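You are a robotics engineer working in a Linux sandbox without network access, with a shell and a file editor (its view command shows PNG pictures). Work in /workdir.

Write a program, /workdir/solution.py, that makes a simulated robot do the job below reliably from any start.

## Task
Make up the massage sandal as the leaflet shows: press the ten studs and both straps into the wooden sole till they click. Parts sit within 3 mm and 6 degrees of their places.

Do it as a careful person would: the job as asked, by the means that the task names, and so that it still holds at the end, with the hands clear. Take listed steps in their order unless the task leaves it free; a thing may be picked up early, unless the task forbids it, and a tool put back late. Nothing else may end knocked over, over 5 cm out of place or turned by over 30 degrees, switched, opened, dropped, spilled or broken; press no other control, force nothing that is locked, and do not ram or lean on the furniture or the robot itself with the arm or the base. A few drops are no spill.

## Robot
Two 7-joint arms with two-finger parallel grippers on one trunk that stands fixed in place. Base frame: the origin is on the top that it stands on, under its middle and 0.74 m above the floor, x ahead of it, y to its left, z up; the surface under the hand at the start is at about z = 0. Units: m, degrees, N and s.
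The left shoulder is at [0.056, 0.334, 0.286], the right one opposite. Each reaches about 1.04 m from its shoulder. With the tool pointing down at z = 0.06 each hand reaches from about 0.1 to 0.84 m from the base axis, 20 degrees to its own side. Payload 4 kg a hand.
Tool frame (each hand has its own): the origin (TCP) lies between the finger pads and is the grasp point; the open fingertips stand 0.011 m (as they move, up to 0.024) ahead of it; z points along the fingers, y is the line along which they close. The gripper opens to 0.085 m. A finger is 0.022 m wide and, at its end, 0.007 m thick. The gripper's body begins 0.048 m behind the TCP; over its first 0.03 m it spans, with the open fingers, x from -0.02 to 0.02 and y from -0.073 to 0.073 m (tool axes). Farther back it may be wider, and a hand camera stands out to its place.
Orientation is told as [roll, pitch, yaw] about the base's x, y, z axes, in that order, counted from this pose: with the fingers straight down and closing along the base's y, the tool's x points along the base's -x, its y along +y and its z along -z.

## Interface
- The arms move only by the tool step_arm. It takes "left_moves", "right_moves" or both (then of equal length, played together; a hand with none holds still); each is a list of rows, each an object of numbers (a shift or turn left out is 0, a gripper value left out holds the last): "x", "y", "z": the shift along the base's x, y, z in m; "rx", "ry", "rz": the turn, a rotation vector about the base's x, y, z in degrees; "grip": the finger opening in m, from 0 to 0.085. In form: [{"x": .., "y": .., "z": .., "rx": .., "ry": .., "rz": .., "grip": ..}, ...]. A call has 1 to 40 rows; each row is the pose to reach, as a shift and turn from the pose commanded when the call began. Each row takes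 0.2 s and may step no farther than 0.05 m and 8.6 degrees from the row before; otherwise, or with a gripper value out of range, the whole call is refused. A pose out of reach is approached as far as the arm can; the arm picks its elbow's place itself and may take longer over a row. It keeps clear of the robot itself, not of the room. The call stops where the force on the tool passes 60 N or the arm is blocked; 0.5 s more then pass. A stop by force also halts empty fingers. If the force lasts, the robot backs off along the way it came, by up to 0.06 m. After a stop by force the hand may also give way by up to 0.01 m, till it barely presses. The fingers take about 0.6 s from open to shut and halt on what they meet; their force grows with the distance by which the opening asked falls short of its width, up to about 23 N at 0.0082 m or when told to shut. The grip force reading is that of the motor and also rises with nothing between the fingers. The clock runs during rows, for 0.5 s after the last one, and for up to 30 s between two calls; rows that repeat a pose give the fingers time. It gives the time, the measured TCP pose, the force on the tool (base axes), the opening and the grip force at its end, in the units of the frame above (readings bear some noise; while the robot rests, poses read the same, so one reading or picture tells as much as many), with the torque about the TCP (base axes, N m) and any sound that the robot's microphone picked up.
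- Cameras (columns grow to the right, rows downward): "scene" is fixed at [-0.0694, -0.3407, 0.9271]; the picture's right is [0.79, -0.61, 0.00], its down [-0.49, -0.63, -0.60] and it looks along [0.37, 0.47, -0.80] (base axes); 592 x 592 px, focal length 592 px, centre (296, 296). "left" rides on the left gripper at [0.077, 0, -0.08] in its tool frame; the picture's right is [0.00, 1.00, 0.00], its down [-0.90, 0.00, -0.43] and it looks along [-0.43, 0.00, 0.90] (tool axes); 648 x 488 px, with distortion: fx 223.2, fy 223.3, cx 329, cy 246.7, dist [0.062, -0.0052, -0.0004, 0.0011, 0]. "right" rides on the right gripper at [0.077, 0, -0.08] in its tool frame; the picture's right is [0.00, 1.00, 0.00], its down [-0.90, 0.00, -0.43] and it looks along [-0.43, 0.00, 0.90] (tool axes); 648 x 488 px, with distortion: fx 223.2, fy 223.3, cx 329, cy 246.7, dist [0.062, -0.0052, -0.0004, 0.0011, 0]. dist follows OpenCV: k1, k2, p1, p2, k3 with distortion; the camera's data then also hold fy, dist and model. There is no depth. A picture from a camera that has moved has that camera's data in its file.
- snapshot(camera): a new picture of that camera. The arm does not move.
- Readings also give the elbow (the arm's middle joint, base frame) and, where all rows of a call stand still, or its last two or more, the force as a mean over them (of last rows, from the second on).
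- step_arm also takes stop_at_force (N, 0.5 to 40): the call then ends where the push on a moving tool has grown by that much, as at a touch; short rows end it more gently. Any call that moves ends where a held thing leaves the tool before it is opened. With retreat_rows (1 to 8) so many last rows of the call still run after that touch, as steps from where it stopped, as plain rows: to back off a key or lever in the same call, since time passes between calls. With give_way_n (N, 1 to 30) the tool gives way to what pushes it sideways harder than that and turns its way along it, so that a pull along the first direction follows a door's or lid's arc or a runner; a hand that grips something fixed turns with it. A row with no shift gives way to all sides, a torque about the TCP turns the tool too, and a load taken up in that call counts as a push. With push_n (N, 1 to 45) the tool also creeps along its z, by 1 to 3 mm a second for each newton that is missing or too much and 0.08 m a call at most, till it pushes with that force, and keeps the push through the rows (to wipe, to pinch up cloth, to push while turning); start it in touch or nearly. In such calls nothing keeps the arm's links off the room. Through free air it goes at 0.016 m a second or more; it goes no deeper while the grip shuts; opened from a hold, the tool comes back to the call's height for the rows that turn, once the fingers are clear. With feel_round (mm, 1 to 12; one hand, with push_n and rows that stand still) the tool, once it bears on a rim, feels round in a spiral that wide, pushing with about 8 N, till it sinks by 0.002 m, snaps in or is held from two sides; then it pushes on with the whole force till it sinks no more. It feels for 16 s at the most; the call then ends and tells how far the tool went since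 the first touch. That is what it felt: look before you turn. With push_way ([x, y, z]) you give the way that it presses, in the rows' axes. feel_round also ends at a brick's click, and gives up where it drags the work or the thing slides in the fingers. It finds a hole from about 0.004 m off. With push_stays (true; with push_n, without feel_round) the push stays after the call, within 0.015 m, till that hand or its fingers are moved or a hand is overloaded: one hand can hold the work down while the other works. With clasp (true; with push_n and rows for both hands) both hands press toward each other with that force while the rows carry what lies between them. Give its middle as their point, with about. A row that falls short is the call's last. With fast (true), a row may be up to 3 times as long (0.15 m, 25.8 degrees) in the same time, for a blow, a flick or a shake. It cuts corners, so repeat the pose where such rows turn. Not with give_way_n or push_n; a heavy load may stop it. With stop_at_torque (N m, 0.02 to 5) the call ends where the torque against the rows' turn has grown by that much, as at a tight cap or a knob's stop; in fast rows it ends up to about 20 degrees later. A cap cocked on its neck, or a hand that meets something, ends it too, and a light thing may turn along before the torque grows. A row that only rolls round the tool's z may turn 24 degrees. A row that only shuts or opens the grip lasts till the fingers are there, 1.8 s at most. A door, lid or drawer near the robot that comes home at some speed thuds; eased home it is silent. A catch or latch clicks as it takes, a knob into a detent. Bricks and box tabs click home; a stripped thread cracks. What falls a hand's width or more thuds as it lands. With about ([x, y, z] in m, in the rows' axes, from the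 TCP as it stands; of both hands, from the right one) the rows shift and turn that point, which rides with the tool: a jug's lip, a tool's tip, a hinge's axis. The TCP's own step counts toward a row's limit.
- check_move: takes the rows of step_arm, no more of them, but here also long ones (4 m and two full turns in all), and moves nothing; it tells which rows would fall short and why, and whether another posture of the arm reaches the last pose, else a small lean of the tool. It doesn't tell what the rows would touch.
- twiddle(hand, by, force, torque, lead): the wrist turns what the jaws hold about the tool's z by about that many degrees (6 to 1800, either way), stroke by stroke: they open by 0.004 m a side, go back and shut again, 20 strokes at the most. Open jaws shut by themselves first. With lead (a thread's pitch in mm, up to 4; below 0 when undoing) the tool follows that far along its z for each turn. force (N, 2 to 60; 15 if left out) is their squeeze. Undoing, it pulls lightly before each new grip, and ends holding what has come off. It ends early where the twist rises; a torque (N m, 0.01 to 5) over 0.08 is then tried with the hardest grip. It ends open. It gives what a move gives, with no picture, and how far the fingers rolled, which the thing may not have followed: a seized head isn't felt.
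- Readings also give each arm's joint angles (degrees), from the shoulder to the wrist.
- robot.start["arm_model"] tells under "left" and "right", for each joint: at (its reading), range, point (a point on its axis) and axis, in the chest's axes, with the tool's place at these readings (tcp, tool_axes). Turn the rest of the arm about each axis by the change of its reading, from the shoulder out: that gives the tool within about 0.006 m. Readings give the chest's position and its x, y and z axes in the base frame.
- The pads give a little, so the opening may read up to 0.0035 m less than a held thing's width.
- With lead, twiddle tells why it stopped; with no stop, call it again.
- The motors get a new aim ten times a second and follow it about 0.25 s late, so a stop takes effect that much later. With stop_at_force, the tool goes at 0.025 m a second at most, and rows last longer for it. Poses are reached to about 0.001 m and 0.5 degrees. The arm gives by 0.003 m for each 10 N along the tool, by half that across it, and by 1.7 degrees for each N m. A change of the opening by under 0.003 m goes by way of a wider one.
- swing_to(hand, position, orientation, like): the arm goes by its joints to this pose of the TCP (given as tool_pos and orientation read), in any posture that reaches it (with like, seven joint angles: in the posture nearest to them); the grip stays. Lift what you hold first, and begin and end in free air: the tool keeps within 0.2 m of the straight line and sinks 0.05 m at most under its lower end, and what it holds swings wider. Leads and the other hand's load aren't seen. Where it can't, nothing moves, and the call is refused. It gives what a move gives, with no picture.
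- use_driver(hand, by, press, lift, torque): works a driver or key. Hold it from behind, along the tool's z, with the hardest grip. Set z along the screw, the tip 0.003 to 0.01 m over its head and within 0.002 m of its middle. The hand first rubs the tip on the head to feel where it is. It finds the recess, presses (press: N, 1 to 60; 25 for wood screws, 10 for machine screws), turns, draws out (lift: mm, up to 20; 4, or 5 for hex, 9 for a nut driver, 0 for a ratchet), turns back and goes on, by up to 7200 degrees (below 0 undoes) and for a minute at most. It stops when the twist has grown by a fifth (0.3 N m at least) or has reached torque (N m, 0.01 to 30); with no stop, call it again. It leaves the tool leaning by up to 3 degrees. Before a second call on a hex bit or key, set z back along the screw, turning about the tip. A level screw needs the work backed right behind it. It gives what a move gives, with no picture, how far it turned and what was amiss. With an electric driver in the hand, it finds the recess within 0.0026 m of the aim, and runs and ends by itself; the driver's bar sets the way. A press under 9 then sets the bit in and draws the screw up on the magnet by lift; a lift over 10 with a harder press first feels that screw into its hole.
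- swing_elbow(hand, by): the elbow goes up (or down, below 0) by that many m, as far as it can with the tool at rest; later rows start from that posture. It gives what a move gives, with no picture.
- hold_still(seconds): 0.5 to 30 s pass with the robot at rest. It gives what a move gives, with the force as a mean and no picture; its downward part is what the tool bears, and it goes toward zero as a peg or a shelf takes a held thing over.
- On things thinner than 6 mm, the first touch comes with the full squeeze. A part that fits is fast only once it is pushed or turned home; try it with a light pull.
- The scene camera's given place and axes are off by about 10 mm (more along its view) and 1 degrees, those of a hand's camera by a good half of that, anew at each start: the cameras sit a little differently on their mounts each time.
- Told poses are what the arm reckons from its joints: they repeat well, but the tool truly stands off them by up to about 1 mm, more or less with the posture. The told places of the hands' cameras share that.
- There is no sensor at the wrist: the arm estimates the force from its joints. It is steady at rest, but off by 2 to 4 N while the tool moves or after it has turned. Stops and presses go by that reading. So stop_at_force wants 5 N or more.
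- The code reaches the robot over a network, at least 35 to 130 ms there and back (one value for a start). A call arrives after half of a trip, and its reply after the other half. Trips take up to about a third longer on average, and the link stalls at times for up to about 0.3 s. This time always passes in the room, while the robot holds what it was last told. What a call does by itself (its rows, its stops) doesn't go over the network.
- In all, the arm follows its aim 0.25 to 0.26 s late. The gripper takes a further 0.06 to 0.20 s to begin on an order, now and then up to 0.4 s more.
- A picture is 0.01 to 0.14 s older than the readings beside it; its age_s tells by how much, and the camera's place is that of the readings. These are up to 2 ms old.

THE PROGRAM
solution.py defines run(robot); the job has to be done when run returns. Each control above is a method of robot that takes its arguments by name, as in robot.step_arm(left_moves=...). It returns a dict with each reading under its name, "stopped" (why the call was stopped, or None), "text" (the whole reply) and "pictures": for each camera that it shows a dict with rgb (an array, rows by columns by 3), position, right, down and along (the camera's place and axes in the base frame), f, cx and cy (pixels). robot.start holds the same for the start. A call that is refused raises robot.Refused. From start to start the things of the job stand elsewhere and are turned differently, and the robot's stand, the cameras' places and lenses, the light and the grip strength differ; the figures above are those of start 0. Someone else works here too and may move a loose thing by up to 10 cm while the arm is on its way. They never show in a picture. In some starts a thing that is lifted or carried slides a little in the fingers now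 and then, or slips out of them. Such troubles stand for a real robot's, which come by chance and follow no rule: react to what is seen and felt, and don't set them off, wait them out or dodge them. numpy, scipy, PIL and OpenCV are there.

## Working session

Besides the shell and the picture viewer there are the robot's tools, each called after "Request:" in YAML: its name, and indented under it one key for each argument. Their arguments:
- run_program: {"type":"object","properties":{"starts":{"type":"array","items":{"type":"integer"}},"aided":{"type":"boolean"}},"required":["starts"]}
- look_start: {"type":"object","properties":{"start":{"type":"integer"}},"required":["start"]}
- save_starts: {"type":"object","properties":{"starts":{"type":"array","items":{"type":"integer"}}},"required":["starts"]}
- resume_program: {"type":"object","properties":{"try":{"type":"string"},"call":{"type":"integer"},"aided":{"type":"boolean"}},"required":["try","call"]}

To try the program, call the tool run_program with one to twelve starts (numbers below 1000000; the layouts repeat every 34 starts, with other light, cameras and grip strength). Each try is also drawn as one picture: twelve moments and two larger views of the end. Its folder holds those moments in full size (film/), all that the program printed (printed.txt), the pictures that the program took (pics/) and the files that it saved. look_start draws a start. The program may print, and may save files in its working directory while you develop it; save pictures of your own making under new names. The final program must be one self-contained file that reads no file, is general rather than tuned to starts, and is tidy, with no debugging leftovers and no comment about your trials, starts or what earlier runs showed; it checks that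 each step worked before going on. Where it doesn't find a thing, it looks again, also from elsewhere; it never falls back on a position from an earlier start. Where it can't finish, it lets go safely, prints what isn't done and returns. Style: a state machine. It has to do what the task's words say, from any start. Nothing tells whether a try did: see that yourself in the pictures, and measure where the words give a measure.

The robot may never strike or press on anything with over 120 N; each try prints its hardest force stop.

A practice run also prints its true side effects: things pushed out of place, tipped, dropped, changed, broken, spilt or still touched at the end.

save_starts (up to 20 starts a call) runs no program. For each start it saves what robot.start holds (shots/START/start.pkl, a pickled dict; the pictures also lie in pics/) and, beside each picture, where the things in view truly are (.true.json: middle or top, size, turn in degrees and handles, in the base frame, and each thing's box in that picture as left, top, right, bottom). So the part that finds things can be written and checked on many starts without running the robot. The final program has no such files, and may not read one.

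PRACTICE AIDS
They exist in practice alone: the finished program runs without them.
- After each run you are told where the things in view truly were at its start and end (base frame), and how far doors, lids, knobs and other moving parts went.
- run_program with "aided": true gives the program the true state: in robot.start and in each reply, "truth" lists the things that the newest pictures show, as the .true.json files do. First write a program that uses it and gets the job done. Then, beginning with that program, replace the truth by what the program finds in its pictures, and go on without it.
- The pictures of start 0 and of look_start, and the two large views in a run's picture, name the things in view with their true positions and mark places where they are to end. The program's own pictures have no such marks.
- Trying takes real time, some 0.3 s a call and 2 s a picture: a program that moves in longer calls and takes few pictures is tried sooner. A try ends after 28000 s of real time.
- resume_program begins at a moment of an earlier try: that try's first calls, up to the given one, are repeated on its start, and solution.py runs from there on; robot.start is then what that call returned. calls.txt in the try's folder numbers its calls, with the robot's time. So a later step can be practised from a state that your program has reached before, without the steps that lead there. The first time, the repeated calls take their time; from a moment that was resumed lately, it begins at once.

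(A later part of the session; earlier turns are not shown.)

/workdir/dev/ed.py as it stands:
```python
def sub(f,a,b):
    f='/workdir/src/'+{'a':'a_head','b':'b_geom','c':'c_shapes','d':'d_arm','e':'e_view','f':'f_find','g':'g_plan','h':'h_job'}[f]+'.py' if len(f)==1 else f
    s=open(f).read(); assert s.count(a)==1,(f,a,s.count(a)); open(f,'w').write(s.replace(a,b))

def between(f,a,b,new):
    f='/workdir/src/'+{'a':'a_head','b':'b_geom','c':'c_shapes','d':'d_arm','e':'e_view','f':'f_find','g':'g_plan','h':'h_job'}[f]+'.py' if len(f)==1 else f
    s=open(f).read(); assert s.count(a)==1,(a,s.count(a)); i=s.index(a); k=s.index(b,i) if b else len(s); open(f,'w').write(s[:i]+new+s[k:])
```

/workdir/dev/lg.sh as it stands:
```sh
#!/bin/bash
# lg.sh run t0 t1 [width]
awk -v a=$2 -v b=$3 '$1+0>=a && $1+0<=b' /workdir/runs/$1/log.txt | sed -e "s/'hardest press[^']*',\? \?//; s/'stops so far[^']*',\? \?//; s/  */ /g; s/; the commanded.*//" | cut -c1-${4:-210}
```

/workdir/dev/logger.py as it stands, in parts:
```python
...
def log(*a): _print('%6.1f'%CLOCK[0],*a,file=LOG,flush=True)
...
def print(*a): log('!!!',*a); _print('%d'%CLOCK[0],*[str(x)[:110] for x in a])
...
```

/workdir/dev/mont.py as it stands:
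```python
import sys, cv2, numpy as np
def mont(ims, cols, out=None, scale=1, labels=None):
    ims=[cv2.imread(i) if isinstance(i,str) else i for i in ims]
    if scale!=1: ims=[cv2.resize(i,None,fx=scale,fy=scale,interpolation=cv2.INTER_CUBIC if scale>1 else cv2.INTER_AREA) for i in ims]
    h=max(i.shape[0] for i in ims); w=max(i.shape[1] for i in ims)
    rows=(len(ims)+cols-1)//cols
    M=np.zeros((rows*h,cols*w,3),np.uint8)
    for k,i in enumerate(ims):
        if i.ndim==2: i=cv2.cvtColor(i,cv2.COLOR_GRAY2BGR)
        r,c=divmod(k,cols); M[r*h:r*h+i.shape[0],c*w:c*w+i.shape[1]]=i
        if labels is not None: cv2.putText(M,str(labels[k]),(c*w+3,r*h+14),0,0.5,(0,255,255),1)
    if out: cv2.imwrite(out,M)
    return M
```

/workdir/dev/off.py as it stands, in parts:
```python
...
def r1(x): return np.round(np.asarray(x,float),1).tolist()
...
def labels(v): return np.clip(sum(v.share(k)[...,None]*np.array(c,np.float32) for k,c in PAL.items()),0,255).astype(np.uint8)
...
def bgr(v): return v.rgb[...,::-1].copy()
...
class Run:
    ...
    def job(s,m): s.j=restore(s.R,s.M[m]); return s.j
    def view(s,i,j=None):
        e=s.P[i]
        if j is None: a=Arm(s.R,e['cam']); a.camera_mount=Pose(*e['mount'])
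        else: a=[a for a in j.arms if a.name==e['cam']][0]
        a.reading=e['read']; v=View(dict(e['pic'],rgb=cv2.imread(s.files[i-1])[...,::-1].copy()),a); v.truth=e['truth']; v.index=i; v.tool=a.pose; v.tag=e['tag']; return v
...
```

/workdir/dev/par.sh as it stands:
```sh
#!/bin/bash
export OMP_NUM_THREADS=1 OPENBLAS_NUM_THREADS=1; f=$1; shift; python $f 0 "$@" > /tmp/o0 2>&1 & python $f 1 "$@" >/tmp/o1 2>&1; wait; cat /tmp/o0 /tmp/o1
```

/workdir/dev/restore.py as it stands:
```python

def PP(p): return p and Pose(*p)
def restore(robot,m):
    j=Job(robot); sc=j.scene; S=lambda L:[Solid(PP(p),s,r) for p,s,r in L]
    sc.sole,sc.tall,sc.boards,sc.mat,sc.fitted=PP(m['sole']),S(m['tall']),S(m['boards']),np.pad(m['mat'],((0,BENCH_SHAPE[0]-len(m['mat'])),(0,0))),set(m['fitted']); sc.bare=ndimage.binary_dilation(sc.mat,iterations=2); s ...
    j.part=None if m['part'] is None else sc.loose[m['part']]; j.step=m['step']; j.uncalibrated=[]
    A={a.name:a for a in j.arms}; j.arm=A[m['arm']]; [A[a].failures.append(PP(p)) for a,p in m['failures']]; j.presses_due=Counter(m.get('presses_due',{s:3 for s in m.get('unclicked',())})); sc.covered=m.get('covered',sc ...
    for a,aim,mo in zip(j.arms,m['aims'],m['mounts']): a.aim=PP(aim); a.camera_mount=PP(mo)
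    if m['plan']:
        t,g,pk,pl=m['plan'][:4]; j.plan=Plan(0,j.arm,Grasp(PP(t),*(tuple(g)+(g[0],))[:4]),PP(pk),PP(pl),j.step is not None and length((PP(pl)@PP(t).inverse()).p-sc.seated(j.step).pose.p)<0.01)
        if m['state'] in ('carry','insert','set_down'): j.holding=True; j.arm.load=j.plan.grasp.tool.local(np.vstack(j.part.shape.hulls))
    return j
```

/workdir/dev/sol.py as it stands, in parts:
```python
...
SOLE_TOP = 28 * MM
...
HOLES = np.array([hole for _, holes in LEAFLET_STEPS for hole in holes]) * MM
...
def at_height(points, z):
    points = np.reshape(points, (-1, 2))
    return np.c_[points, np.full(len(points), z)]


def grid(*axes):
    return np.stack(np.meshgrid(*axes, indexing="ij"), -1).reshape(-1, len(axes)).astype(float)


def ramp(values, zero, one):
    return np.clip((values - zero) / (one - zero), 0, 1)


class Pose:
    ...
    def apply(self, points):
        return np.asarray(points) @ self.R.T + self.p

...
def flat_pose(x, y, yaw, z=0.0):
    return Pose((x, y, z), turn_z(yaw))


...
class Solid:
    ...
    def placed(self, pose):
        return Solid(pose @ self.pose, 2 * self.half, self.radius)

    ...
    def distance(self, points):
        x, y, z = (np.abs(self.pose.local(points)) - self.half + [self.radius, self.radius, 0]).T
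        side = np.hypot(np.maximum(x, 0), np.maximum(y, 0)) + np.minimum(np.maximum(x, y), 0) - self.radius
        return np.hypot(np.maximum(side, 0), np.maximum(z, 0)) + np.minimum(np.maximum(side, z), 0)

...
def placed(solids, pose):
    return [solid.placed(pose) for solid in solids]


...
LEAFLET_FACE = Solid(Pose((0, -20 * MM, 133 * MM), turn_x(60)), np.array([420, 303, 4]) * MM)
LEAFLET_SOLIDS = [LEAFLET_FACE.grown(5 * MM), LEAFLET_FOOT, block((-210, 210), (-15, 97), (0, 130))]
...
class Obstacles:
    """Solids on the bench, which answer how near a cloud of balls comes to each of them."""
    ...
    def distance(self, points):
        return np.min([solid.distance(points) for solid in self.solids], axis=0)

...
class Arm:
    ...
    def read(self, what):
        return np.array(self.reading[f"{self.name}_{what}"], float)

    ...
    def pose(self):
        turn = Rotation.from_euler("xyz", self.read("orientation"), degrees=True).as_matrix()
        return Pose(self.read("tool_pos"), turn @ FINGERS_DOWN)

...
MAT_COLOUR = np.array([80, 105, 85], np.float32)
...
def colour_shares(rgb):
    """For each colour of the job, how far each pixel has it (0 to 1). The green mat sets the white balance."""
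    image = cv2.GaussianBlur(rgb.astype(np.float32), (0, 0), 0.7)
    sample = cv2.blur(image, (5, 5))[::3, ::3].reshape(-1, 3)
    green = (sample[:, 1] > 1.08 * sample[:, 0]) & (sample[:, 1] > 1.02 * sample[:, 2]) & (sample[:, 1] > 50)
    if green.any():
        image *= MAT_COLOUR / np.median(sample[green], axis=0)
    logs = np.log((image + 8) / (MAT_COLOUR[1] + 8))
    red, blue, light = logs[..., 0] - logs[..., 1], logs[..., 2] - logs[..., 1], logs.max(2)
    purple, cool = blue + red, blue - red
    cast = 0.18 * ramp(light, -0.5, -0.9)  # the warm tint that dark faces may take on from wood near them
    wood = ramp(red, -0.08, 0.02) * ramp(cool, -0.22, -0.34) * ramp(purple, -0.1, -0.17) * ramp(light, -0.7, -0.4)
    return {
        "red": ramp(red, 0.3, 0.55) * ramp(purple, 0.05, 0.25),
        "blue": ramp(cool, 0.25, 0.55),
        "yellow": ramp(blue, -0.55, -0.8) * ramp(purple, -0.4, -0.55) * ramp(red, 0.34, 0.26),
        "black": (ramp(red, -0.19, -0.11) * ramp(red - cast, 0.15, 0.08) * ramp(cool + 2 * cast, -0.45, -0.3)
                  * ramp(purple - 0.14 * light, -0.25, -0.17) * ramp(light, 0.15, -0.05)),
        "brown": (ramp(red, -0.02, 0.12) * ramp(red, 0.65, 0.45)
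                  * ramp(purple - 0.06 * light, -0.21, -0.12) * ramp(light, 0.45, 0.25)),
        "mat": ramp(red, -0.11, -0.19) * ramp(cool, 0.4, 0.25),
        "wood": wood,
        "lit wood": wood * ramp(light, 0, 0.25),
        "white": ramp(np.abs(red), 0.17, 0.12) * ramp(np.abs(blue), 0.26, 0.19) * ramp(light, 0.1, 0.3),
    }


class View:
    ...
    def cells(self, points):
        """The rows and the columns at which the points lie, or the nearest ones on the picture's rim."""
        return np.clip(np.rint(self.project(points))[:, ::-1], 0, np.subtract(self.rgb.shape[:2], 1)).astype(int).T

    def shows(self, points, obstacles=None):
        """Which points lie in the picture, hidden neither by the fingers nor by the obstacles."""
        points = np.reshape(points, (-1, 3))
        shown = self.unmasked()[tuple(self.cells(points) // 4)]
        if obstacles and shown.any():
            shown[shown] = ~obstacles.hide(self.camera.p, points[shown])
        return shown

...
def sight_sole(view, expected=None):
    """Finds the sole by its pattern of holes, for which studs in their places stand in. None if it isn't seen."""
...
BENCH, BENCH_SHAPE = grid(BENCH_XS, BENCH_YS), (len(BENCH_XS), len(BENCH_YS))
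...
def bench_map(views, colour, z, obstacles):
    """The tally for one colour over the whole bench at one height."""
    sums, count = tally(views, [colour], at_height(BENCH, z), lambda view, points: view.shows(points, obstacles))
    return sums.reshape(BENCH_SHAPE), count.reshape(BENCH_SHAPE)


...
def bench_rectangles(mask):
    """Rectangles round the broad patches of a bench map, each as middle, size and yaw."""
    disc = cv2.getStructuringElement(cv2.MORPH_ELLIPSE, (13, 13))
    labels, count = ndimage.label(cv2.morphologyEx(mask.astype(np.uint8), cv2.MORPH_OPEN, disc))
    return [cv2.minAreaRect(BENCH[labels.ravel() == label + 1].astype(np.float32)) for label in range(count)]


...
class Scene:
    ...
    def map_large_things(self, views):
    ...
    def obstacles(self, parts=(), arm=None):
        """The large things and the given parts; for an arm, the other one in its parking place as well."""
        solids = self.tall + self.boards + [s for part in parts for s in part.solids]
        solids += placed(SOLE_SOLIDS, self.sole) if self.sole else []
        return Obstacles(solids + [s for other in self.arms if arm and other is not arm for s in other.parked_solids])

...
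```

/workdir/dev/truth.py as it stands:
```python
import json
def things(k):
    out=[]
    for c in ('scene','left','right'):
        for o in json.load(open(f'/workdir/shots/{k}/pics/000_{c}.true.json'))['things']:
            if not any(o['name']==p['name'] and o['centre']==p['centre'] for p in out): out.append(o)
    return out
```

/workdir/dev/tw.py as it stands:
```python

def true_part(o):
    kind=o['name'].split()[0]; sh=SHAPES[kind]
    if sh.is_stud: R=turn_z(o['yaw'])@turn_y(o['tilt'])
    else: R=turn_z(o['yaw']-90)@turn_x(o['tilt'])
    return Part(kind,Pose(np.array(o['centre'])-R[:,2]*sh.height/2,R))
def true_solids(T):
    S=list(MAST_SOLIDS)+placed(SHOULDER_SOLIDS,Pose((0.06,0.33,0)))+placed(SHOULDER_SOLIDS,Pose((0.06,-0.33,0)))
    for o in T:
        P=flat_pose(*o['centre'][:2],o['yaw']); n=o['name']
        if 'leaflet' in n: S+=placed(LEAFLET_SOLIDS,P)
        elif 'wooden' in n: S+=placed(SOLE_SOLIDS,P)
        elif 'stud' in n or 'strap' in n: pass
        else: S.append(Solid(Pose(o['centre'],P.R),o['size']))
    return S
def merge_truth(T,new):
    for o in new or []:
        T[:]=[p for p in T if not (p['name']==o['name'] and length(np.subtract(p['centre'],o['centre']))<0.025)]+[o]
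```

```bash
cd /workdir && echo 116; dev/lg.sh 027_start116 178 195 200; echo; echo 117; dev/lg.sh 027_start117 515 531 200; echo; echo 120; dev/lg.sh 027_start120 374 389 200; echo 123; dev/lg.sh 027_start123 140 183 200
```

```text
116
 181.9 #69 l 14 [477.6, 474.8, 82.0] err [0.1, 0.6, 0.3] 0.2 F [0.8, -0.2, 2.0] gap 28.4 j3 16 
 181.9 pic 27 left inspect 
 181.9 likeness 0.93 2 
 181.9 part red [443.7, 337.9, 12.0] tilt 0 az 0 yaw -7 floor 0.0
 181.9 == make_plan m14 1
 181.9 plan left c0.9 w20/33 a0 lean 0>0 IN cpu 1.4
 181.9 == approach m15 1
 181.9 route l [477.6, 474.8, 82.0] -> [443.7, 337.9, 86.1] [[431.0, 360.0, 96.0]] cpu 0.1
 187.8 #71 l 13 [443.7, 337.9, 86.1] err [0.1, 0.5, 0.3] 0.2 F [0.1, 1.7, 2.2] gap 32.5 j3 33 
 187.8 pic 28 left approach 
 187.8 likeness 0.95 1 
 187.8 part red [443.7, 338.1, 12.0] tilt 0 az 0 yaw -7 floor 0.0
 187.8 == pick m16 1
 191.0 #73 l 4 [443.7, 338.1, 36.1] err [0.4, 0.5, -0.0] 0.1 F [1.1, -0.2, -1.1] gap 32.5 j3 26 stop_a=10 
 192.2 #74 l 1 [443.7, 338.1, 36.1] err [0.2, 0.5, -0.2] 0.1 F [1.1, -0.6, -1.4] gap 0.0 j3 26 
 192.2 !!! PICK: the red part is not in the fingers as it should be
 192.2 == recover m17 1
 193.2 #75 l 1 [443.9, 338.6, 35.9] err [0.0, 0.0, 0.1] 0.0 F [1.1, -0.5, -1.7] gap 0.0 j3 26 
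 194.7 #76 l 1 [443.9, 338.6, 35.9] err [0.0, 0.0, 0.0] 0.0 F [0.7, -0.5, -1.8] gap 8.0 j3 26 

117
 517.2 #238 l 15 [437.1, 524.0, 82.1] err [-0.4, 0.1, -0.5] 0.1 F [-1.1, 0.0, 0.3] gap 23.5 j3 11 
 517.2 pic 59 left inspect 
 521.2 #240 l 15 [532.6, 698.5, 82.1] err [-0.6, 0.1, -0.9] 0.2 F [-0.7, 0.3, 0.5] gap 23.5 j3 -12 
 521.2 pic 60 left inspect 
 521.2 likeness 0.94 2 
 521.2 part blue [570.7, 563.7, 12.5] tilt 0 az 0 yaw -19 floor 0.0
 521.2 == make_plan m66 6
 521.2 plan left c0.5 w16/29 a0 lean 0>0 IN cpu 0.3
 521.2 == approach m67 6
 524.0 #242 l 6 [570.7, 563.7, 86.2] err [0.1, -0.6, -0.3] 0.4 F [-0.1, 0.7, 0.4] gap 28.5 j3 -14 
 524.0 pic 61 left approach 
 524.0 likeness 0.90 1 
 524.0 part blue [570.6, 564.1, 12.5] tilt 0 az 0 yaw -19 floor 0.0
 524.0 == pick m68 6
 527.1 #244 l 4 [570.6, 564.1, 36.2] err [-0.3, -0.5, -0.7] 0.4 F [-0.6, -0.2, 2.0] gap 28.5 j3 -13 stop_a=10 
 528.1 #245 l 2 [570.6, 564.1, 36.2] err [-0.2, 0.2, -0.2] 0.3 F [-0.5, -0.8, 0.7] gap 28.5 j3 -13 
 529.2 #246 l 1 [570.6, 564.1, 36.2] err [-0.1, 0.4, 0.1] 0.3 F [-0.3, -0.4, 0.9] gap 0.0 j3 -13 
 529.2 !!! PICK: the blue part is not in the fingers as it should be
 529.2 == recover m69 6
 530.0 #247 l 1 [570.5, 564.5, 36.3] err [0.0, 0.0, 0.0] 0.0 F [-0.4, -0.5, 0.9] gap 0.0 j3 -13 
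 531.0 #248 l 1 [570.5, 564.5, 36.3] err [-0.1, 0.0, -0.1] 0.5 F [-0.3, 0.3, 1.6] gap 8.0 j3 -13 

120
 374.4 #150 l 18 [162.3, 608.6, 82.5] err [-0.7, -0.2, 0.4] 0.2 F [1.1, -6.8, -2.2] gap 24.0 j3 44 
 374.4 pic 47 left inspect 
 374.4 likeness 0.90 2 
 374.4 part blue [195.8, 472.2, 12.5] tilt 0 az 0 yaw -2 floor -0.0
 374.4 == make_plan m46 5
 374.4 plan left c3.3 w16/29 a15 lean 15>15 IN cpu 0.4
 374.4 == approach m47 5
 377.5 #152 elbow raised [15.2, -5.4, -0.1] None
 382.9 #153 l 23 [205.7, 481.6, 86.4] err [0.7, -0.1, 0.2] 0.2 F [-0.2, 0.6, 1.0] gap 28.8 j3 -40 
 382.9 pic 48 left approach 
 382.9 likeness 0.92 1 
 382.9 part blue [194.6, 472.1, 12.5] tilt 0 az 0 yaw -2 floor -0.0
 382.9 == pick m48 5
 386.2 #155 l 4 [195.2, 472.6, 38.1] err [-0.1, -0.2, 0.5] 0.3 F [-0.3, -0.3, -0.9] gap 28.8 j3 -31 stop_a=10 
 387.4 #156 l 1 [195.2, 472.6, 38.1] err [-0.1, -0.2, 0.5] 0.3 F [-0.6, -0.3, -1.1] gap 0.0 j3 -31 
 387.4 !!! PICK: the blue part is not in the fingers as it should be
 387.4 == recover m49 5
 388.2 #157 l 1 [195.1, 472.4, 38.6] err [0.0, 0.0, 0.0] 0.0 F [-0.9, -0.1, -1.1] gap 0.0 j3 -31 
123
 151.9 #50 elbow raised [11.8, 75.2, -8.7] None
 154.1 #51 l 8 [241.2, 108.4, 84.7] err [-0.7, -0.1, 0.2] 0.3 F [0.7, -2.6, -2.9] gap 85.3 j3 -16 
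 154.1 pic 21 left inspect 
 161.9 #53 l 33 [274.4, 166.1, 84.7] err [0.4, -0.1, 0.2] 0.2 F [0.7, -3.8, -0.3] gap 85.3 j3 54 
 161.9 pic 22 left inspect 
 161.9 likeness 0.95 2 
 161.9 part red [138.2, 205.7, 12.0] tilt 0 az 0 yaw -8 floor 0.0
 161.9 == make_plan m6 0
 161.9 plan left c4.4 w20/33 a30 lean 30>30 IN cpu 1.7
 161.9 == approach m7 0
 166.1 #55 elbow raised [-36.8, -51.7, -5.6] None
 170.9 #56 l 18 [166.1, 194.0, 81.4] err [-0.6, -0.1, 0.7] 0.2 F [1.7, -6.4, 0.3] gap 33.1 j3 -3 
 170.9 pic 23 left approach 
 170.9 likeness 0.92 1 
 170.9 part red [137.9, 206.2, 12.0] tilt 0 az 0 yaw -8 floor 0.0
 170.9 == pick m8 0
 174.2 #58 l 4 [142.8, 204.1, 38.1] err [-0.6, 0.4, 0.6] 0.2 F [-0.7, 2.1, 0.4] gap 33.1 j3 -4 stop_a=10 
 175.2 #59 l 2 [142.8, 204.1, 38.1] err [0.1, -0.3, -0.4] 0.2 F [-0.4, 2.1, 0.0] gap 33.1 j3 -4 
 176.3 #60 l 1 [142.8, 204.1, 38.1] err [0.1, -0.3, -0.4] 0.2 F [-0.6, 2.2, 0.0] gap 20.0 j3 -4 
 177.9 #61 l 5 [142.8, 204.1, 88.1] err [0.6, -0.2, -0.1] 0.2 F [-2.6, 0.8, 1.6] gap 20.0 j3 -4 
 177.9 == carry m9 0
 180.8 #62 l 11 [304.9, 296.9, 106.1] err [0.1, -0.1, -0.7] 0.2 F [-1.5, 0.9, 0.4] gap 20.0 j3 6 
 180.8 pic 24 left carry 
 180.8 sole 24 ([330.9, 176.1], -88.2, 8, 0)
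 180.8 !!! CARRY: the hand cannot get over the part's place
 180.8 == recover m10 0
 182.1 #64 l 1 [305.0, 296.8, 105.4] err [-0.2, -0.4, 0.2] 0.0 F [-1.2, 1.0, 0.2] gap 20.0 j3 6 
 182.1 == set_down m11 0
```

```bash
cd /workdir && dev/lg.sh 027_start116 195 330 120 | grep -E "found red|part red|plan"; echo; grep -E "found blue|part blue|plan|!!!" runs/027_start117/log.txt | cut -c1-120 | awk '$1<800'; echo; grep -E "found blue|part blue|!!!" runs/027_start120/log.txt | cut -c1-120 | awk '$1<700'; echo; grep -E "boards" runs/027_start115/log.txt | cut -c1-700 | head -2
```

```text
 254.9 found red [455.6, 280.6, 11.9] tilt 180 az -65 yaw 115 floor 0.0
 254.9 found red [206.0, -321.4, 12.0] tilt 0 az 0 yaw 21 floor 0.0
 282.6 part red [207.2, -322.5, 12.0] tilt 0 az 0 yaw 12 floor 0.0
 282.6 == make_plan m22 1
 282.6 plan right c4.3 w20/33 a30 lean 30>30 IN cpu 1.0
 289.5 part red [205.5, -323.7, 12.0] tilt 0 az 0 yaw 12 floor 0.0

 128.5    found blue [211.3, 273.9, 12.5] tilt 0 az 0 yaw 12 floor 0.0
 128.5    found blue [485.0, 578.1, 12.5] tilt 0 az 0 yaw -22 floor -0.0
 128.5    found blue [254.8, -204.8, 12.5] tilt 0 az 0 yaw 14 floor 0.0
 128.5    found blue [406.9, -223.1, 12.4] tilt 180 az 17 yaw -163 floor 0.0
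 164.2 == make_plan m6 0
 164.2    plan left c1.6 w20/33 a0 lean 0>0 IN cpu 0.7
 194.9 == make_plan m14 1
 194.9    plan left c0.4 w20/33 a0 lean 0>0 IN cpu 1.4
 222.6 == make_plan m22 2
 222.6    plan left c0.8 w20/33 a0 lean 0>0 IN cpu 1.1
 272.9    part blue [211.0, 273.5, 12.5] tilt 0 az 0 yaw -4 floor 0.0
 272.9 == make_plan m30 3
 272.9    plan right c2.6 w16/29 a0 lean 0>0 IN cpu 2.1
 296.6    part blue [210.9, 272.8, 12.5] tilt 0 az 0 yaw -4 floor 0.0
 327.1    part blue [255.3, -203.9, 12.5] tilt 0 az 0 yaw -4 floor 0.0
 327.1 == make_plan m38 4
 327.1    plan right c4.0 w16/29 a15 lean 15>15 IN cpu 1.0
 335.2    part blue [254.7, -206.1, 12.5] tilt 0 az 0 yaw -4 floor 0.0
 370.6    part blue [406.0, -223.0, 12.4] tilt 180 az -4 yaw 176 floor 0.0
 370.6 == make_plan m46 5
 370.6    plan left c32.9 w16/29 a135 lean 45>45 [292.1, 632.0, 26.1] cpu 2.7
 389.8    part blue [405.2, -222.2, 12.4] tilt 180 az -4 yaw 176 floor 0.0
 437.0    part blue [276.3, 631.9, 8.0] tilt 90 az 179 yaw 179 floor 0.0
 437.0 == make_plan m52 5
 437.0    plan left c12.8 w16/29 a43 lean 47>43 [562.3, 580.8, 27.7] cpu 0.4
 446.4    part blue [277.6, 632.0, 8.0] tilt 90 az 179 yaw 179 floor 0.0
 480.5    part blue [484.9, 577.6, 12.5] tilt 0 az 0 yaw 15 floor -0.0
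 480.5 == make_plan m58 5
 480.5    plan left c0.8 w16/29 a0 lean 0>0 IN cpu 0.4
 483.1    part blue [484.9, 577.5, 12.5] tilt 0 az 0 yaw 15 floor -0.0
 521.2    part blue [570.7, 563.7, 12.5] tilt 0 az 0 yaw -19 floor 0.0
 521.2 == make_plan m66 6
 521.2    plan left c0.5 w16/29 a0 lean 0>0 IN cpu 0.3
 524.0    part blue [570.6, 564.1, 12.5] tilt 0 az 0 yaw -19 floor 0.0
 529.2 !!! PICK: the blue part is not in the fingers as it should be
 586.8    found blue [645.7, 525.2, 20.4] tilt 180 az 15 yaw -165 floor 8.0
 621.4    part blue [648.6, 526.2, 12.4] tilt 180 az -16 yaw 164 floor 0.0
 621.4 == make_plan m74 6
 621.4    plan left c31.2 w16/29 a135 lean 45>45 [252.1, 632.0, 26.1] cpu 2.3
 629.1    part blue [648.9, 525.8, 12.4] tilt 180 az -16 yaw 164 floor 0.0
 673.7    part blue [235.7, 630.9, 8.0] tilt 90 az 179 yaw 179 floor 0.0
 673.7 == make_plan m80 6
 673.7    plan left c12.5 w16/29 a43 lean 47>43 [558.3, 580.8, 27.7] cpu 0.6
 684.0    part blue [237.2, 630.8, 8.0] tilt 90 az 179 yaw 179 floor 0.0
 721.6    part blue [567.1, 564.7, 12.5] tilt 0 az 0 yaw -10 floor 0.0
 721.6 == make_plan m86 6
 721.6    plan left c0.6 w16/29 a0 lean 0>0 IN cpu 0.4
 726.2    part blue [566.9, 564.4, 12.5] tilt 0 az 0 yaw -10 floor 0.0
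 757.6 == make_plan m94 7
 757.6    plan left c5.0 w14/27 a30 lean 30>30 IN cpu 1.2

 132.4    found blue [195.5, 472.0, 12.5] tilt 0 az 0 yaw 9 floor 0.0
 132.4    found blue [192.8, -148.6, 12.5] tilt 0 az 0 yaw -8 floor 0.0
 132.4    found blue [228.7, 362.9, 20.5] tilt 0 az 0 yaw -5 floor 8.0
 132.4    found blue [407.1, 249.4, 12.5] tilt 0 az 0 yaw -2 floor 0.0
 281.4    part blue [192.8, -149.1, 12.5] tilt 0 az 0 yaw -11 floor 0.0
 300.7    part blue [192.6, -147.1, 12.5] tilt 0 az 0 yaw -11 floor 0.0
 338.1    part blue [229.3, 362.9, 20.5] tilt 0 az 0 yaw -17 floor 8.0
 346.6    part blue [228.2, 363.2, 20.5] tilt 0 az 0 yaw -17 floor 8.0
 374.4    part blue [195.8, 472.2, 12.5] tilt 0 az 0 yaw -2 floor -0.0
 382.9    part blue [194.6, 472.1, 12.5] tilt 0 az 0 yaw -2 floor -0.0
 387.4 !!! PICK: the blue part is not in the fingers as it should be
 448.3    found blue [406.3, 249.7, 12.5] tilt 0 az 0 yaw 3 floor 0.0
 448.3    found blue [165.7, 556.5, 8.0] tilt 90 az 113 yaw 113 floor 0.0
 475.1    part blue [406.9, 250.2, 12.5] tilt 0 az 0 yaw 7 floor 0.0
 479.8    part blue [406.5, 249.6, 12.5] tilt 0 az 0 yaw 7 floor 0.0
 512.3    part blue [166.4, 556.8, 8.0] tilt 90 az 111 yaw 111 floor 0.0
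 517.3    part blue [166.1, 556.3, 8.0] tilt 90 az 111 yaw 111 floor 0.0
 557.3    part blue [520.1, 630.9, 12.5] tilt 0 az 0 yaw -6 floor 0.0
 560.6    part blue [520.1, 630.8, 12.5] tilt 0 az 0 yaw -6 floor 0.0

 124.2    boards [[323.2, 455.1, 9.0], [343.1, -113.8, 9.0]] tall [([482.0, -334.0, 7.5], [270.0, 126.0, 15.0]), ([482.0, -334.0, 135.0], [260.0, 92.0, 270.0]), ([618.0, 374.4, 7.5], [173.6, 94.1, 15.0]), ([618.0, 374.4, 135.0], [163.6, 60.1, 270.0]), ([899.0, 100.0, 600.0], [300.0, 2600.0, 1200.0]), ([324.5, 1094.5, 22.5], [849.0, 611.0, 45.0]), ([324.5, 1169.5, 60.0], [849.0, 461.0, 120.0])] cpu 27.4
 781.5    boards [[323.1, 456.0, 9.0], [343.1, -114.0, 9.0]] tall [([480.0, -334.0, 7.5], [266.0, 126.0, 15.0]), ([480.0, -334.0, 135.0], [256.0, 92.0, 270.0]), ([627.0, 376.2, 7.5], [188.7, 147.4, 15.0]), ([627.0, 376.2, 135.0], [178.7, 113.4, 270.0]), ([691.5, 57.7, 7.5], [106.5, 99.9, 15.0]), ([691.5, 57.7, 135.0], [96.5, 65.9, 270.0]), ([899.0, 100.0, 600.0], [300.0, 2600.0, 1200.0]), ([324.5, 1094.5, 22.5], [849.0, 611.0, 45.0]), ([324.5, 1169.5, 60.0], [849.0, 461.0, 120.0])] cpu 21.4
```

```bash
cd /workdir && cat > /tmp/a.py <<'E'
exec(open('/workdir/dev/off.py').read())
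R=Run('027_start115'); m=R.M[3]; j=R.job(3); V=[R.view(k,j) for k in m['views']]; sc=j.scene
sc.map_large_things(V)
sc.tall=list(sc.fixed)
green,count=bench_map(V,'mat',0,sc.obstacles())
f=lambda a:cv2.resize(np.clip(a*255,0,255).astype(np.uint8)[::-1,::-1],None,fx=1.85,fy=1.85,interpolation=0)
top=np.hstack([f(green/3),f(sc.covered*1.0)]); 
ims=[cv2.resize(bgr(v),(324,244)) for v in V[:12]]
G=np.vstack([np.hstack(ims[i:i+4]) for i in (0,4,8)])
cv2.imwrite('v/leaf115.png',np.vstack([cv2.cvtColor(cv2.resize(top,(1296,top.shape[0])),cv2.COLOR_GRAY2BGR),G]))
print([ (r1(np.array(a)*1000),r1(np.array(b)*1000),round(c)) for a,b,c in bench_rectangles(sc.covered)])
E
python /tmp/a.py
```

```text
[([320.0, 458.0], [172.0, 168.0], 90), ([341.6, -117.5], [178.0, 188.5], 2), ([482.0, -334.0], [260.0, 116.0], 0), ([618.0, 374.4], [163.6, 84.1], 86)]
```

View /workdir/v/leaf115.png

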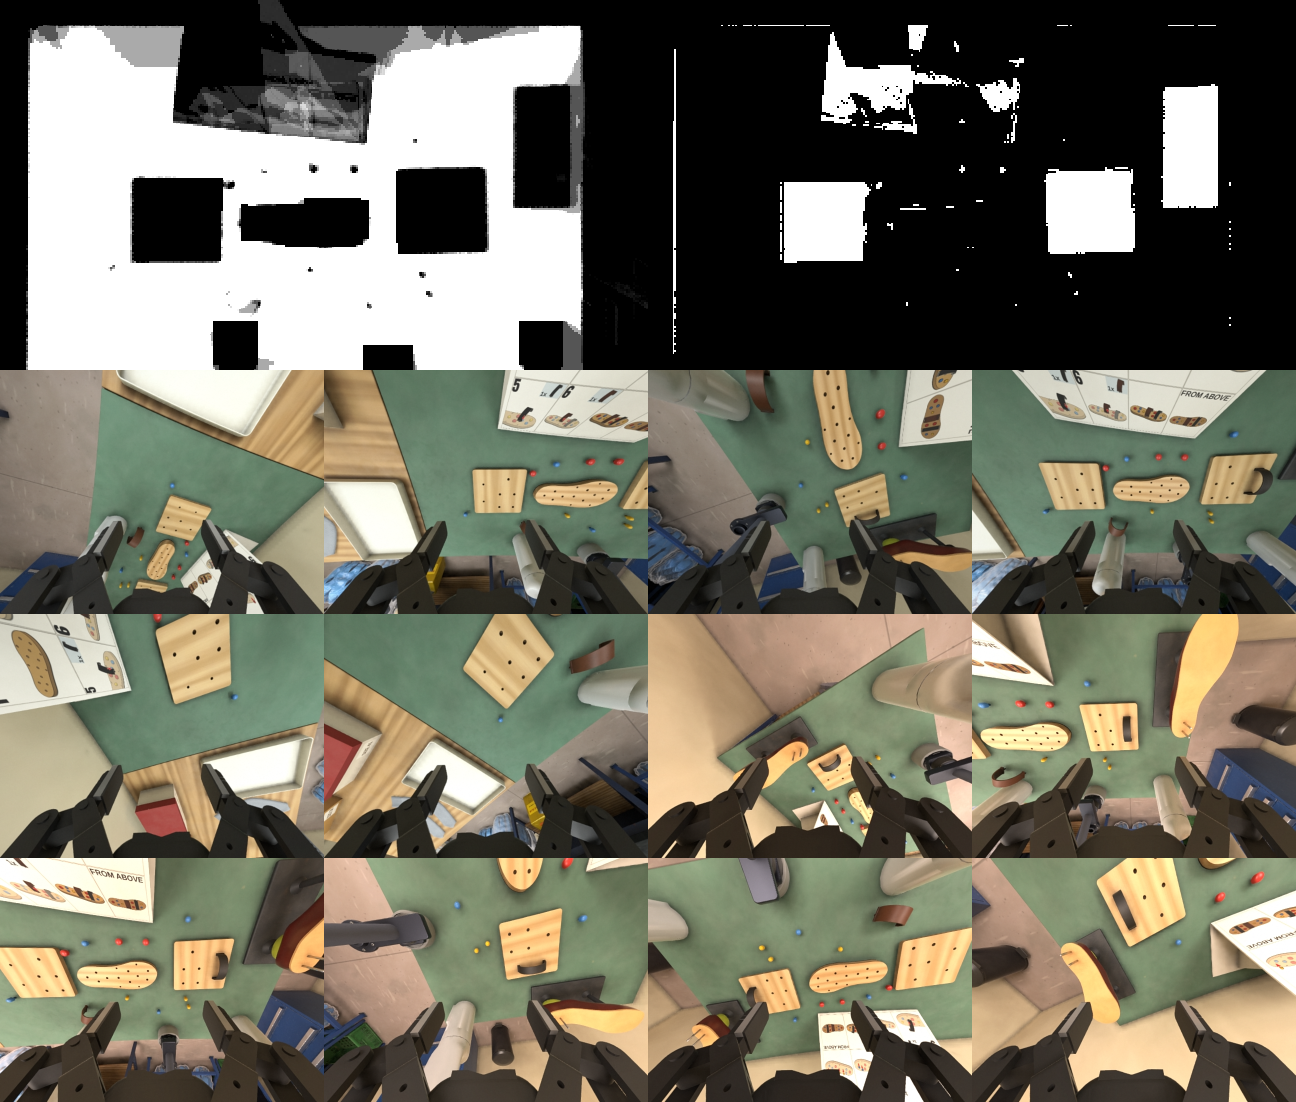

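```bash
cd /workdir && cat dev/truth.py; cat > /tmp/a.py <<'E'
exec(open('/workdir/dev/off.py').read())
def logs(rgb):
    image = cv2.GaussianBlur(rgb.astype(np.float32), (0, 0), 0.7); raw=image.copy()
    sample = cv2.blur(image, (5, 5))[::3, ::3].reshape(-1, 3)
    green = (sample[:, 1] > 1.08 * sample[:, 0]) & (sample[:, 1] > 1.02 * sample[:, 2]) & (sample[:, 1] > 50)
    med=np.median(sample[green], axis=0); image *= MAT_COLOUR / med
    L = np.log((image + 8) / (MAT_COLOUR[1] + 8)); return np.dstack([L[...,0]-L[...,1],L[...,2]-L[...,1],L.max(2),raw.max(2)]),med
for d in sorted(glob.glob('runs/02[467]_*'))[int(sys.argv[1])::2]:
    R=Run(d[5:]); m=R.M[3]; j=R.job(4); V=[R.view(k,j) for k in m['views']]; sc=j.scene; n=int(d.split('start')[1])%34
    o=[o for o in things(n) if 'leaf' in o['name']][0]; S=true_solids([o]); 
    lp=flat_pose(*o['centre'][:2],o['yaw'])
    face=lp.apply(LEAFLET_FACE.pose.apply(grid(np.linspace(-0.9, 0.9, 22), np.linspace(-0.9, 0, 12), [1]) * LEAFLET_FACE.half))
    ob=sc.obstacles(sc.loose); ob=Obstacles(ob.solids+placed(LEAFLET_SOLIDS,lp)); P=at_height(BENCH,0)[ndimage.binary_erosion(sc.mat,iterations=5).ravel()][::17]; P=P[ob.distance(P)>0.03]
    s=d[9:]
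    for a in j.arms:
        A=[];B=[];W=[]
        for v in V[:12]:
            if v.arm is a:
                L,med=logs(v.rgb); W.append(med); A.append(L[tuple(v.cells(face[v.shows(face)]))]); B.append(L[tuple(v.cells(P[v.shows(P,ob)]))])
        A=np.vstack(A);B=np.vstack(B); A=A[A[:,2]>np.percentile(A[:,2],20)]
        s+=' | %s leaf red %.2f li %.2f mat red %.2f li %.2f raw %d'%(np.median(W,0).astype(int),np.percentile(A[:,0],5),np.percentile(A[:,2],5),np.percentile(B[:,0],90),np.percentile(B[B[:,0]<-0.15,2],99),np.percentile(B[B[:,0]<-0.15,3],99))
    print(s,flush=True)
E
dev/par.sh /tmp/a.py
```

```text
import json
def things(k):
    out=[]
    for c in ('scene','left','right'):
        for o in json.load(open(f'/workdir/shots/{k}/pics/000_{c}.true.json'))['things']:
            if not any(o['name']==p['name'] and o['centre']==p['centre'] for p in out): out.append(o)
    return out
start36 | [ 81 100  80] leaf red -0.03 li 0.36 mat red -0.24 li 0.14 raw 125 | [73 96 79] leaf red -0.03 li 0.44 mat red -0.23 li 0.15 raw 120
start55 | [ 91 116  94] leaf red -0.03 li 0.44 mat red -0.23 li 0.20 raw 142 | [ 78 105  92] leaf red -0.02 li 0.42 mat red -0.23 li 0.17 raw 126
start57 | [106 125 101] leaf red -0.10 li 0.43 mat red -0.24 li 0.13 raw 142 | [ 93 110  85] leaf red -0.04 li 0.43 mat red -0.24 li 0.15 raw 131
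Traceback (most recent call last):
  File "/tmp/a.py", line 10, in <module>
    o=[o for o in things(n) if 'leaf' in o['name']][0]; S=true_solids([o]);
      ~~~~~~~~~~~~~~~~~~~~~~~~~~~~~~~~~~~~~~~~~~~~~^^^
IndexError: list index out of range
start40 | [80 99 77] leaf red -0.04 li 0.43 mat red -0.23 li 0.17 raw 126 | [81 95 73] leaf red -0.04 li 0.46 mat red -0.23 li 0.20 raw 117
start56 | [ 83 101  77] leaf red -0.04 li 0.40 mat red -0.24 li 0.14 raw 117 | [ 91 104  76] leaf red -0.04 li 0.37 mat red -0.23 li 0.13 raw 121
start58 | [101 113  84] leaf red -0.06 li 0.41 mat red -0.23 li 0.15 raw 133 | [81 96 75] leaf red -0.05 li 0.41 mat red -0.23 li 0.20 raw 118
start60 | [ 90 104  82] leaf red -0.04 li 0.39 mat red -0.23 li 0.13 raw 133 | [78 98 80] leaf red -0.04 li 0.46 mat red -0.23 li 0.25 raw 128
start66 | [ 85 104  80] leaf red -0.05 li 0.44 mat red -0.23 li 0.16 raw 123 | [ 94 108  83] leaf red -0.05 li 0.42 mat red -0.23 li 0.17 raw 131
start103 | [ 93 116  95] leaf red -0.04 li 0.38 mat red -0.24 li 0.15 raw 143 | [ 95 117  92] leaf red -0.03 li 0.35 mat red -0.23 li 0.14 raw 136
start105 | [85 97 72] leaf red -0.04 li 0.41 mat red -0.23 li 0.14 raw 116 | [81 93 69] leaf red -0.04 li 0.41 mat red -0.24 li 0.15 raw 111
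start107 | [ 85 103  79] leaf red -0.04 li 0.41 mat red -0.23 li 0.13 raw 117 | [ 85 102  75] leaf red -0.04 li 0.37 mat red -0.24 li 0.14 raw 123
start109 | [116 131  99] leaf red -0.14 li 0.36 mat red -0.24 li 0.10 raw 151 | [ 97 116  87] leaf red -0.05 li 0.38 mat red -0.23 li 0.18 raw 139
start111 | [104 118  90] leaf red -0.09 li 0.39 mat red -0.24 li 0.14 raw 144 | [ 88 102  77] leaf red -0.05 li 0.38 mat red -0.23 li 0.13 raw 120
start113 | [101 126 101] leaf red -0.04 li 0.39 mat red -0.23 li 0.17 raw 152 | [81 99 86] leaf red -0.03 li 0.46 mat red -0.24 li 0.27 raw 131
start115 | [ 98 125 103] leaf red -0.04 li 0.38 mat red -0.23 li 0.18 raw 150 | [126 141 110] leaf red -0.15 li 0.44 mat red -0.23 li 0.24 raw 180
start117 | [104 134 107] leaf red -0.04 li 0.36 mat red -0.24 li 0.12 raw 158 | [ 99 122  94] leaf red -0.03 li 0.41 mat red -0.23 li 0.18 raw 149
start119 | [82 93 70] leaf red -0.05 li 0.39 mat red -0.23 li 0.11 raw 106 | [83 96 74] leaf red -0.05 li 0.44 mat red -0.23 li 0.13 raw 111
start121 | [ 98 120  95] leaf red -0.05 li 0.36 mat red -0.23 li 0.19 raw 153 | [80 97 77] leaf red -0.03 li 0.44 mat red -0.23 li 0.28 raw 145
start123 | [ 81 102  84] leaf red -0.04 li 0.43 mat red -0.23 li 0.14 raw 118 | [73 90 77] leaf red -0.03 li 0.45 mat red -0.23 li 0.15 raw 107
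start125 | [83 97 76] leaf red -0.05 li 0.45 mat red -0.24 li 0.13 raw 116 | [76 91 71] leaf red -0.05 li 0.46 mat red -0.24 li 0.22 raw 119
```

```bash
cd /workdir && cat > dev/t_wood.py <<'E'
exec(open('/workdir/dev/off.py').read())
for name in ('027_start115','026_start109','024_start57','026_start111','027_start117','027_start119')[int(sys.argv[1])::2]:
    R=Run(name); j=R.job(4); sc=j.scene; out={}
    for k in range(1,len(R.P)):
        e=R.P[k]
        if e['tag'] in ('calibrate','carry','confirm','survey') and k<75:
            v=R.view(k,j); s=sight_sole(v,sc.sole)
            P=sc.sole.apply(at_height(grid(np.arange(-0.11,0.11,0.004),np.arange(-0.025,0.025,0.004)),SOLE_TOP)); P=P[v.shows(P)&(cKDTree(sc.sole.apply(at_height(HOLES,SOLE_TOP))).query(P)[0]>0.018)]
            if len(P)>20: c=tuple(v.cells(P)); out.setdefault(e['cam'],[]).append((np.percentile(v.percents['wood'][c],25),np.percentile(v.rgb[c][:,0],75),len(s.holes) if s else 0))
    for c,o in out.items(): o=np.array(o); print(name,c,'wood25 min %d mean %.0f'%(o[:,0].min(),o[:,0].mean()),'R75 max',o[:,1].max(),'holes',o[:,2].sum(),'none',(o[:,2]==0).sum())
E
dev/par.sh dev/t_wood.py; python - <<'E'
exec(open('/workdir/dev/ed.py').read())
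sub('e','''    sample = cv2.blur(image''','''    burnt_out = ramp(image[..., 0], 230, 248)
    sample = cv2.blur(image''')
sub('e','''    purple, cool = blue''','''    red += burnt_out * np.maximum(0.1 - red, 0)
    purple, cool = blue''')
sub('e','''ramp(cool, 0.4, 0.25),
''','''ramp(cool, 0.4, 0.25) * ramp(light, 0.5, 0.35),
''')
E
echo; dev/par.sh dev/t_wood.py
```

```text
027_start115 left wood25 min 56 mean 95 R75 max 234.0 holes 240.0 none 1
027_start115 right wood25 min 0 mean 76 R75 max 255.0 holes 122.0 none 2
024_start57 left wood25 min 100 mean 100 R75 max 255.0 holes 184.0 none 1
024_start57 right wood25 min 100 mean 100 R75 max 233.0 holes 252.0 none 0
027_start117 left wood25 min 52 mean 94 R75 max 255.0 holes 213.0 none 1
027_start117 right wood25 min 58 mean 91 R75 max 255.0 holes 176.0 none 1
026_start109 left wood25 min 33 mean 92 R75 max 255.0 holes 192.0 none 1
026_start109 right wood25 min 87 mean 98 R75 max 239.0 holes 176.0 none 0
026_start111 left wood25 min 72 mean 99 R75 max 255.0 holes 301.0 none 1
026_start111 right wood25 min 100 mean 100 R75 max 224.0 holes 114.0 none 0
027_start119 left wood25 min 100 mean 100 R75 max 213.0 holes 280.0 none 1
027_start119 right wood25 min 100 mean 100 R75 max 214.0 holes 147.0 none 0

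027_start115 left wood25 min 56 mean 95 R75 max 234.0 holes 240.0 none 1
027_start115 right wood25 min 83 mean 99 R75 max 255.0 holes 152.0 none 0
024_start57 left wood25 min 100 mean 100 R75 max 255.0 holes 184.0 none 1
024_start57 right wood25 min 100 mean 100 R75 max 233.0 holes 252.0 none 0
027_start117 left wood25 min 52 mean 94 R75 max 255.0 holes 213.0 none 1
027_start117 right wood25 min 58 mean 91 R75 max 255.0 holes 173.0 none 1
026_start109 left wood25 min 92 mean 99 R75 max 255.0 holes 213.0 none 1
026_start109 right wood25 min 85 mean 98 R75 max 239.0 holes 176.0 none 0
026_start111 left wood25 min 98 mean 100 R75 max 255.0 holes 302.0 none 1
026_start111 right wood25 min 100 mean 100 R75 max 224.0 holes 114.0 none 0
027_start119 left wood25 min 100 mean 100 R75 max 213.0 holes 280.0 none 1
027_start119 right wood25 min 100 mean 100 R75 max 214.0 holes 147.0 none 0
```

```bash
cd /workdir && cat > /tmp/a.py <<'E'
exec(open('/workdir/dev/off.py').read())
ims=[]
for name,cam in (('027_start117','left'),('027_start117','right'),('027_start115','left'),('027_start115','right')):
    R=Run(name); j=R.job(4); sc=j.scene; out=[]
    for k in range(1,75):
        e=R.P[k]
        if e['tag'] in ('calibrate','carry','confirm','survey') and e['cam']==cam:
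            v=R.view(k,j)
            P=sc.sole.apply(at_height(grid(np.arange(-0.11,0.11,0.004),np.arange(-0.025,0.025,0.004)),SOLE_TOP)); P=P[v.shows(P)&(cKDTree(sc.sole.apply(at_height(HOLES,SOLE_TOP))).query(P)[0]>0.018)]
            if len(P)>20: c=tuple(v.cells(P)); out.append((np.percentile(v.percents['wood'][c],25),k,v))
    w,k,v=min(out); print(name,cam,w,k,v.tag); ims.append(cv2.resize(np.vstack([bgr(v),labels(v)]),None,fx=0.6,fy=0.6))
cv2.imwrite('v/wood2.png',np.hstack(ims))
E
python /tmp/a.py
```

```text
027_start117 left 52.5 30 confirm
027_start117 right 58.0 69 survey
027_start115 left 56.0 29 carry
027_start115 right 83.75 8 survey
```

View /workdir/v/wood2.png

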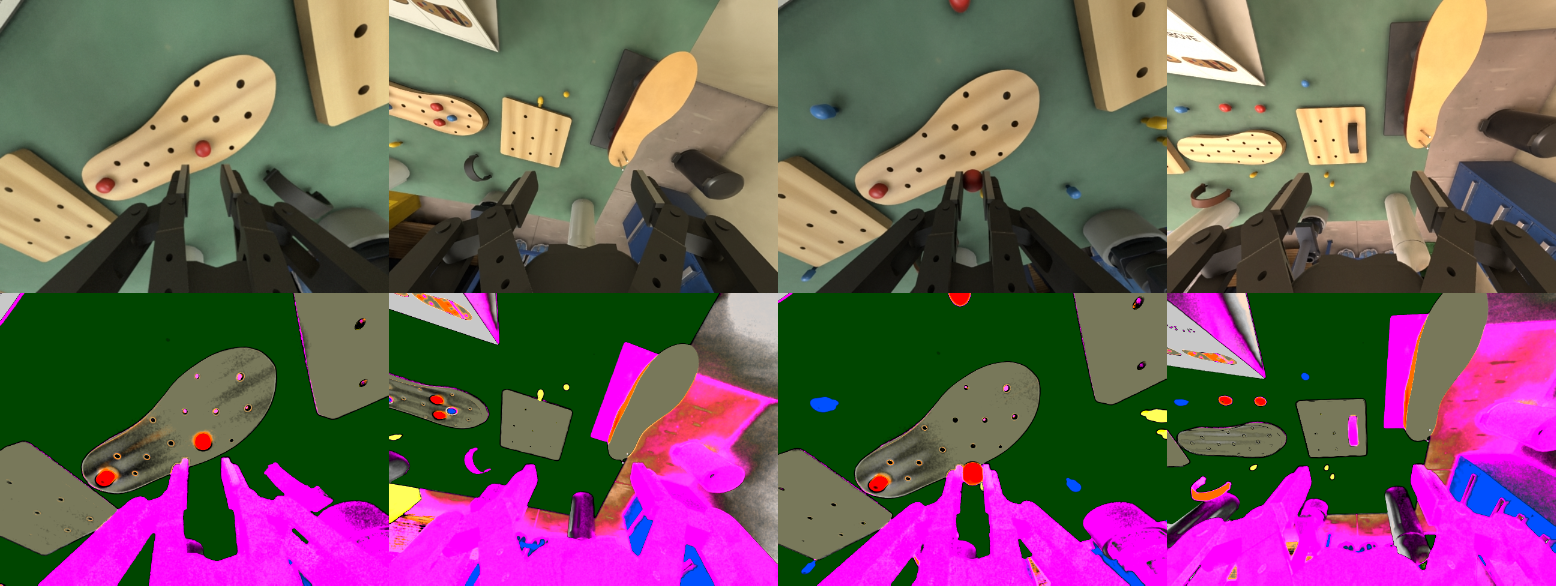

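```bash
cd /workdir && cat > /tmp/a.py <<'E'
exec(open('/workdir/dev/off.py').read())
def logs(rgb):
    image = cv2.GaussianBlur(rgb.astype(np.float32), (0, 0), 0.7); raw=image.copy()
    sample = cv2.blur(image, (5, 5))[::3, ::3].reshape(-1, 3)
    green = (sample[:, 1] > 1.08 * sample[:, 0]) & (sample[:, 1] > 1.02 * sample[:, 2]) & (sample[:, 1] > 50)
    med=np.median(sample[green], axis=0); image *= MAT_COLOUR / med
    L = np.log((image + 8) / (MAT_COLOUR[1] + 8)); r,b=L[...,0]-L[...,1],L[...,2]-L[...,1]; return np.dstack([r,b,r+b,b-r,L.max(2),raw.max(2)]),med,green.mean()
for name,k in (('027_start117',30),('027_start117',69),('027_start115',29),('027_start115',8),('027_start119',29)):
    R=Run(name); j=R.job(4); sc=j.scene; v=R.view(k,j); L,med,g=logs(v.rgb)
    P=sc.sole.apply(at_height(grid(np.arange(-0.11,0.11,0.004),np.arange(-0.025,0.025,0.004)),SOLE_TOP)); P=P[v.shows(P)&(cKDTree(sc.sole.apply(at_height(HOLES,SOLE_TOP))).query(P)[0]>0.018)]
    c=tuple(v.cells(P)); w=v.percents['wood'][c]; print(name,k,med,np.median(L[c][w<=np.percentile(w,12)],0),np.median(L[c],0))
# spread of white balance over all runs
W=[]
for d in sorted(glob.glob('runs/02[12467]_*')):
    R=Run(d[5:])
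    for k in (2,4,5,7,8,9,10,12):
        rgb=cv2.imread(R.files[k-1])[...,::-1]; _,med,g=logs(rgb[::2,::2]); W.append((med[1]/med[0],med[1]/med[2],med[1],g,int(d.split('start')[1]),k))
W=np.array(W); print(np.percentile(W[:,:4],[0,1,5,50,95,100],axis=0)); print(W[np.argsort(W[:,0])[:8]])
E
python /tmp/a.py
```

```text
027_start117 30 [ 96.27 123.53  98.48] [  0.14  -0.25  -0.12  -0.38   0.48 209.76] [  0.13  -0.29  -0.15  -0.42   0.5  213.46]
027_start117 69 [104.58 128.78  99.72] [  0.14  -0.26  -0.13  -0.4    0.52 237.29] [  0.13  -0.27  -0.15  -0.4    0.54 242.73]
027_start115 29 [ 83.68 105.74  86.77] [  0.12  -0.24  -0.13  -0.37   0.55 196.21] [  0.13  -0.28  -0.15  -0.42   0.54 194.73]
027_start115 8 [127.97 143.39 111.52] [ -0.15  -0.24  -0.39  -0.09   0.54 254.98] [ -0.11  -0.27  -0.38  -0.16   0.51 254.74]
027_start119 29 [83.81 93.11 71.12] [  0.12  -0.34  -0.22  -0.47   0.47 181.33] [  0.12  -0.34  -0.22  -0.47   0.47 181.33]
[[  1.11   1.14  80.52   0.15]
 [  1.12   1.15  85.1    0.16]
 [  1.13   1.21  89.85   0.18]
 [  1.19   1.28 107.29   0.3 ]
 [  1.26   1.35 131.78   0.4 ]
 [  1.35   1.38 149.38   0.42]]
[[  1.11   1.33 113.33   0.36  58.     4.  ]
 [  1.12   1.28 144.82   0.16 115.     7.  ]
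 [  1.12   1.31 129.39   0.26  47.     5.  ]
 [  1.12   1.36 109.19   0.37  51.     4.  ]
 [  1.12   1.32 109.04   0.37  47.     4.  ]
 [  1.12   1.33 111.88   0.34  58.     2.  ]
 [  1.12   1.32 111.82   0.3   47.     2.  ]
 [  1.12   1.29 145.35   0.23 115.    12.  ]]
```

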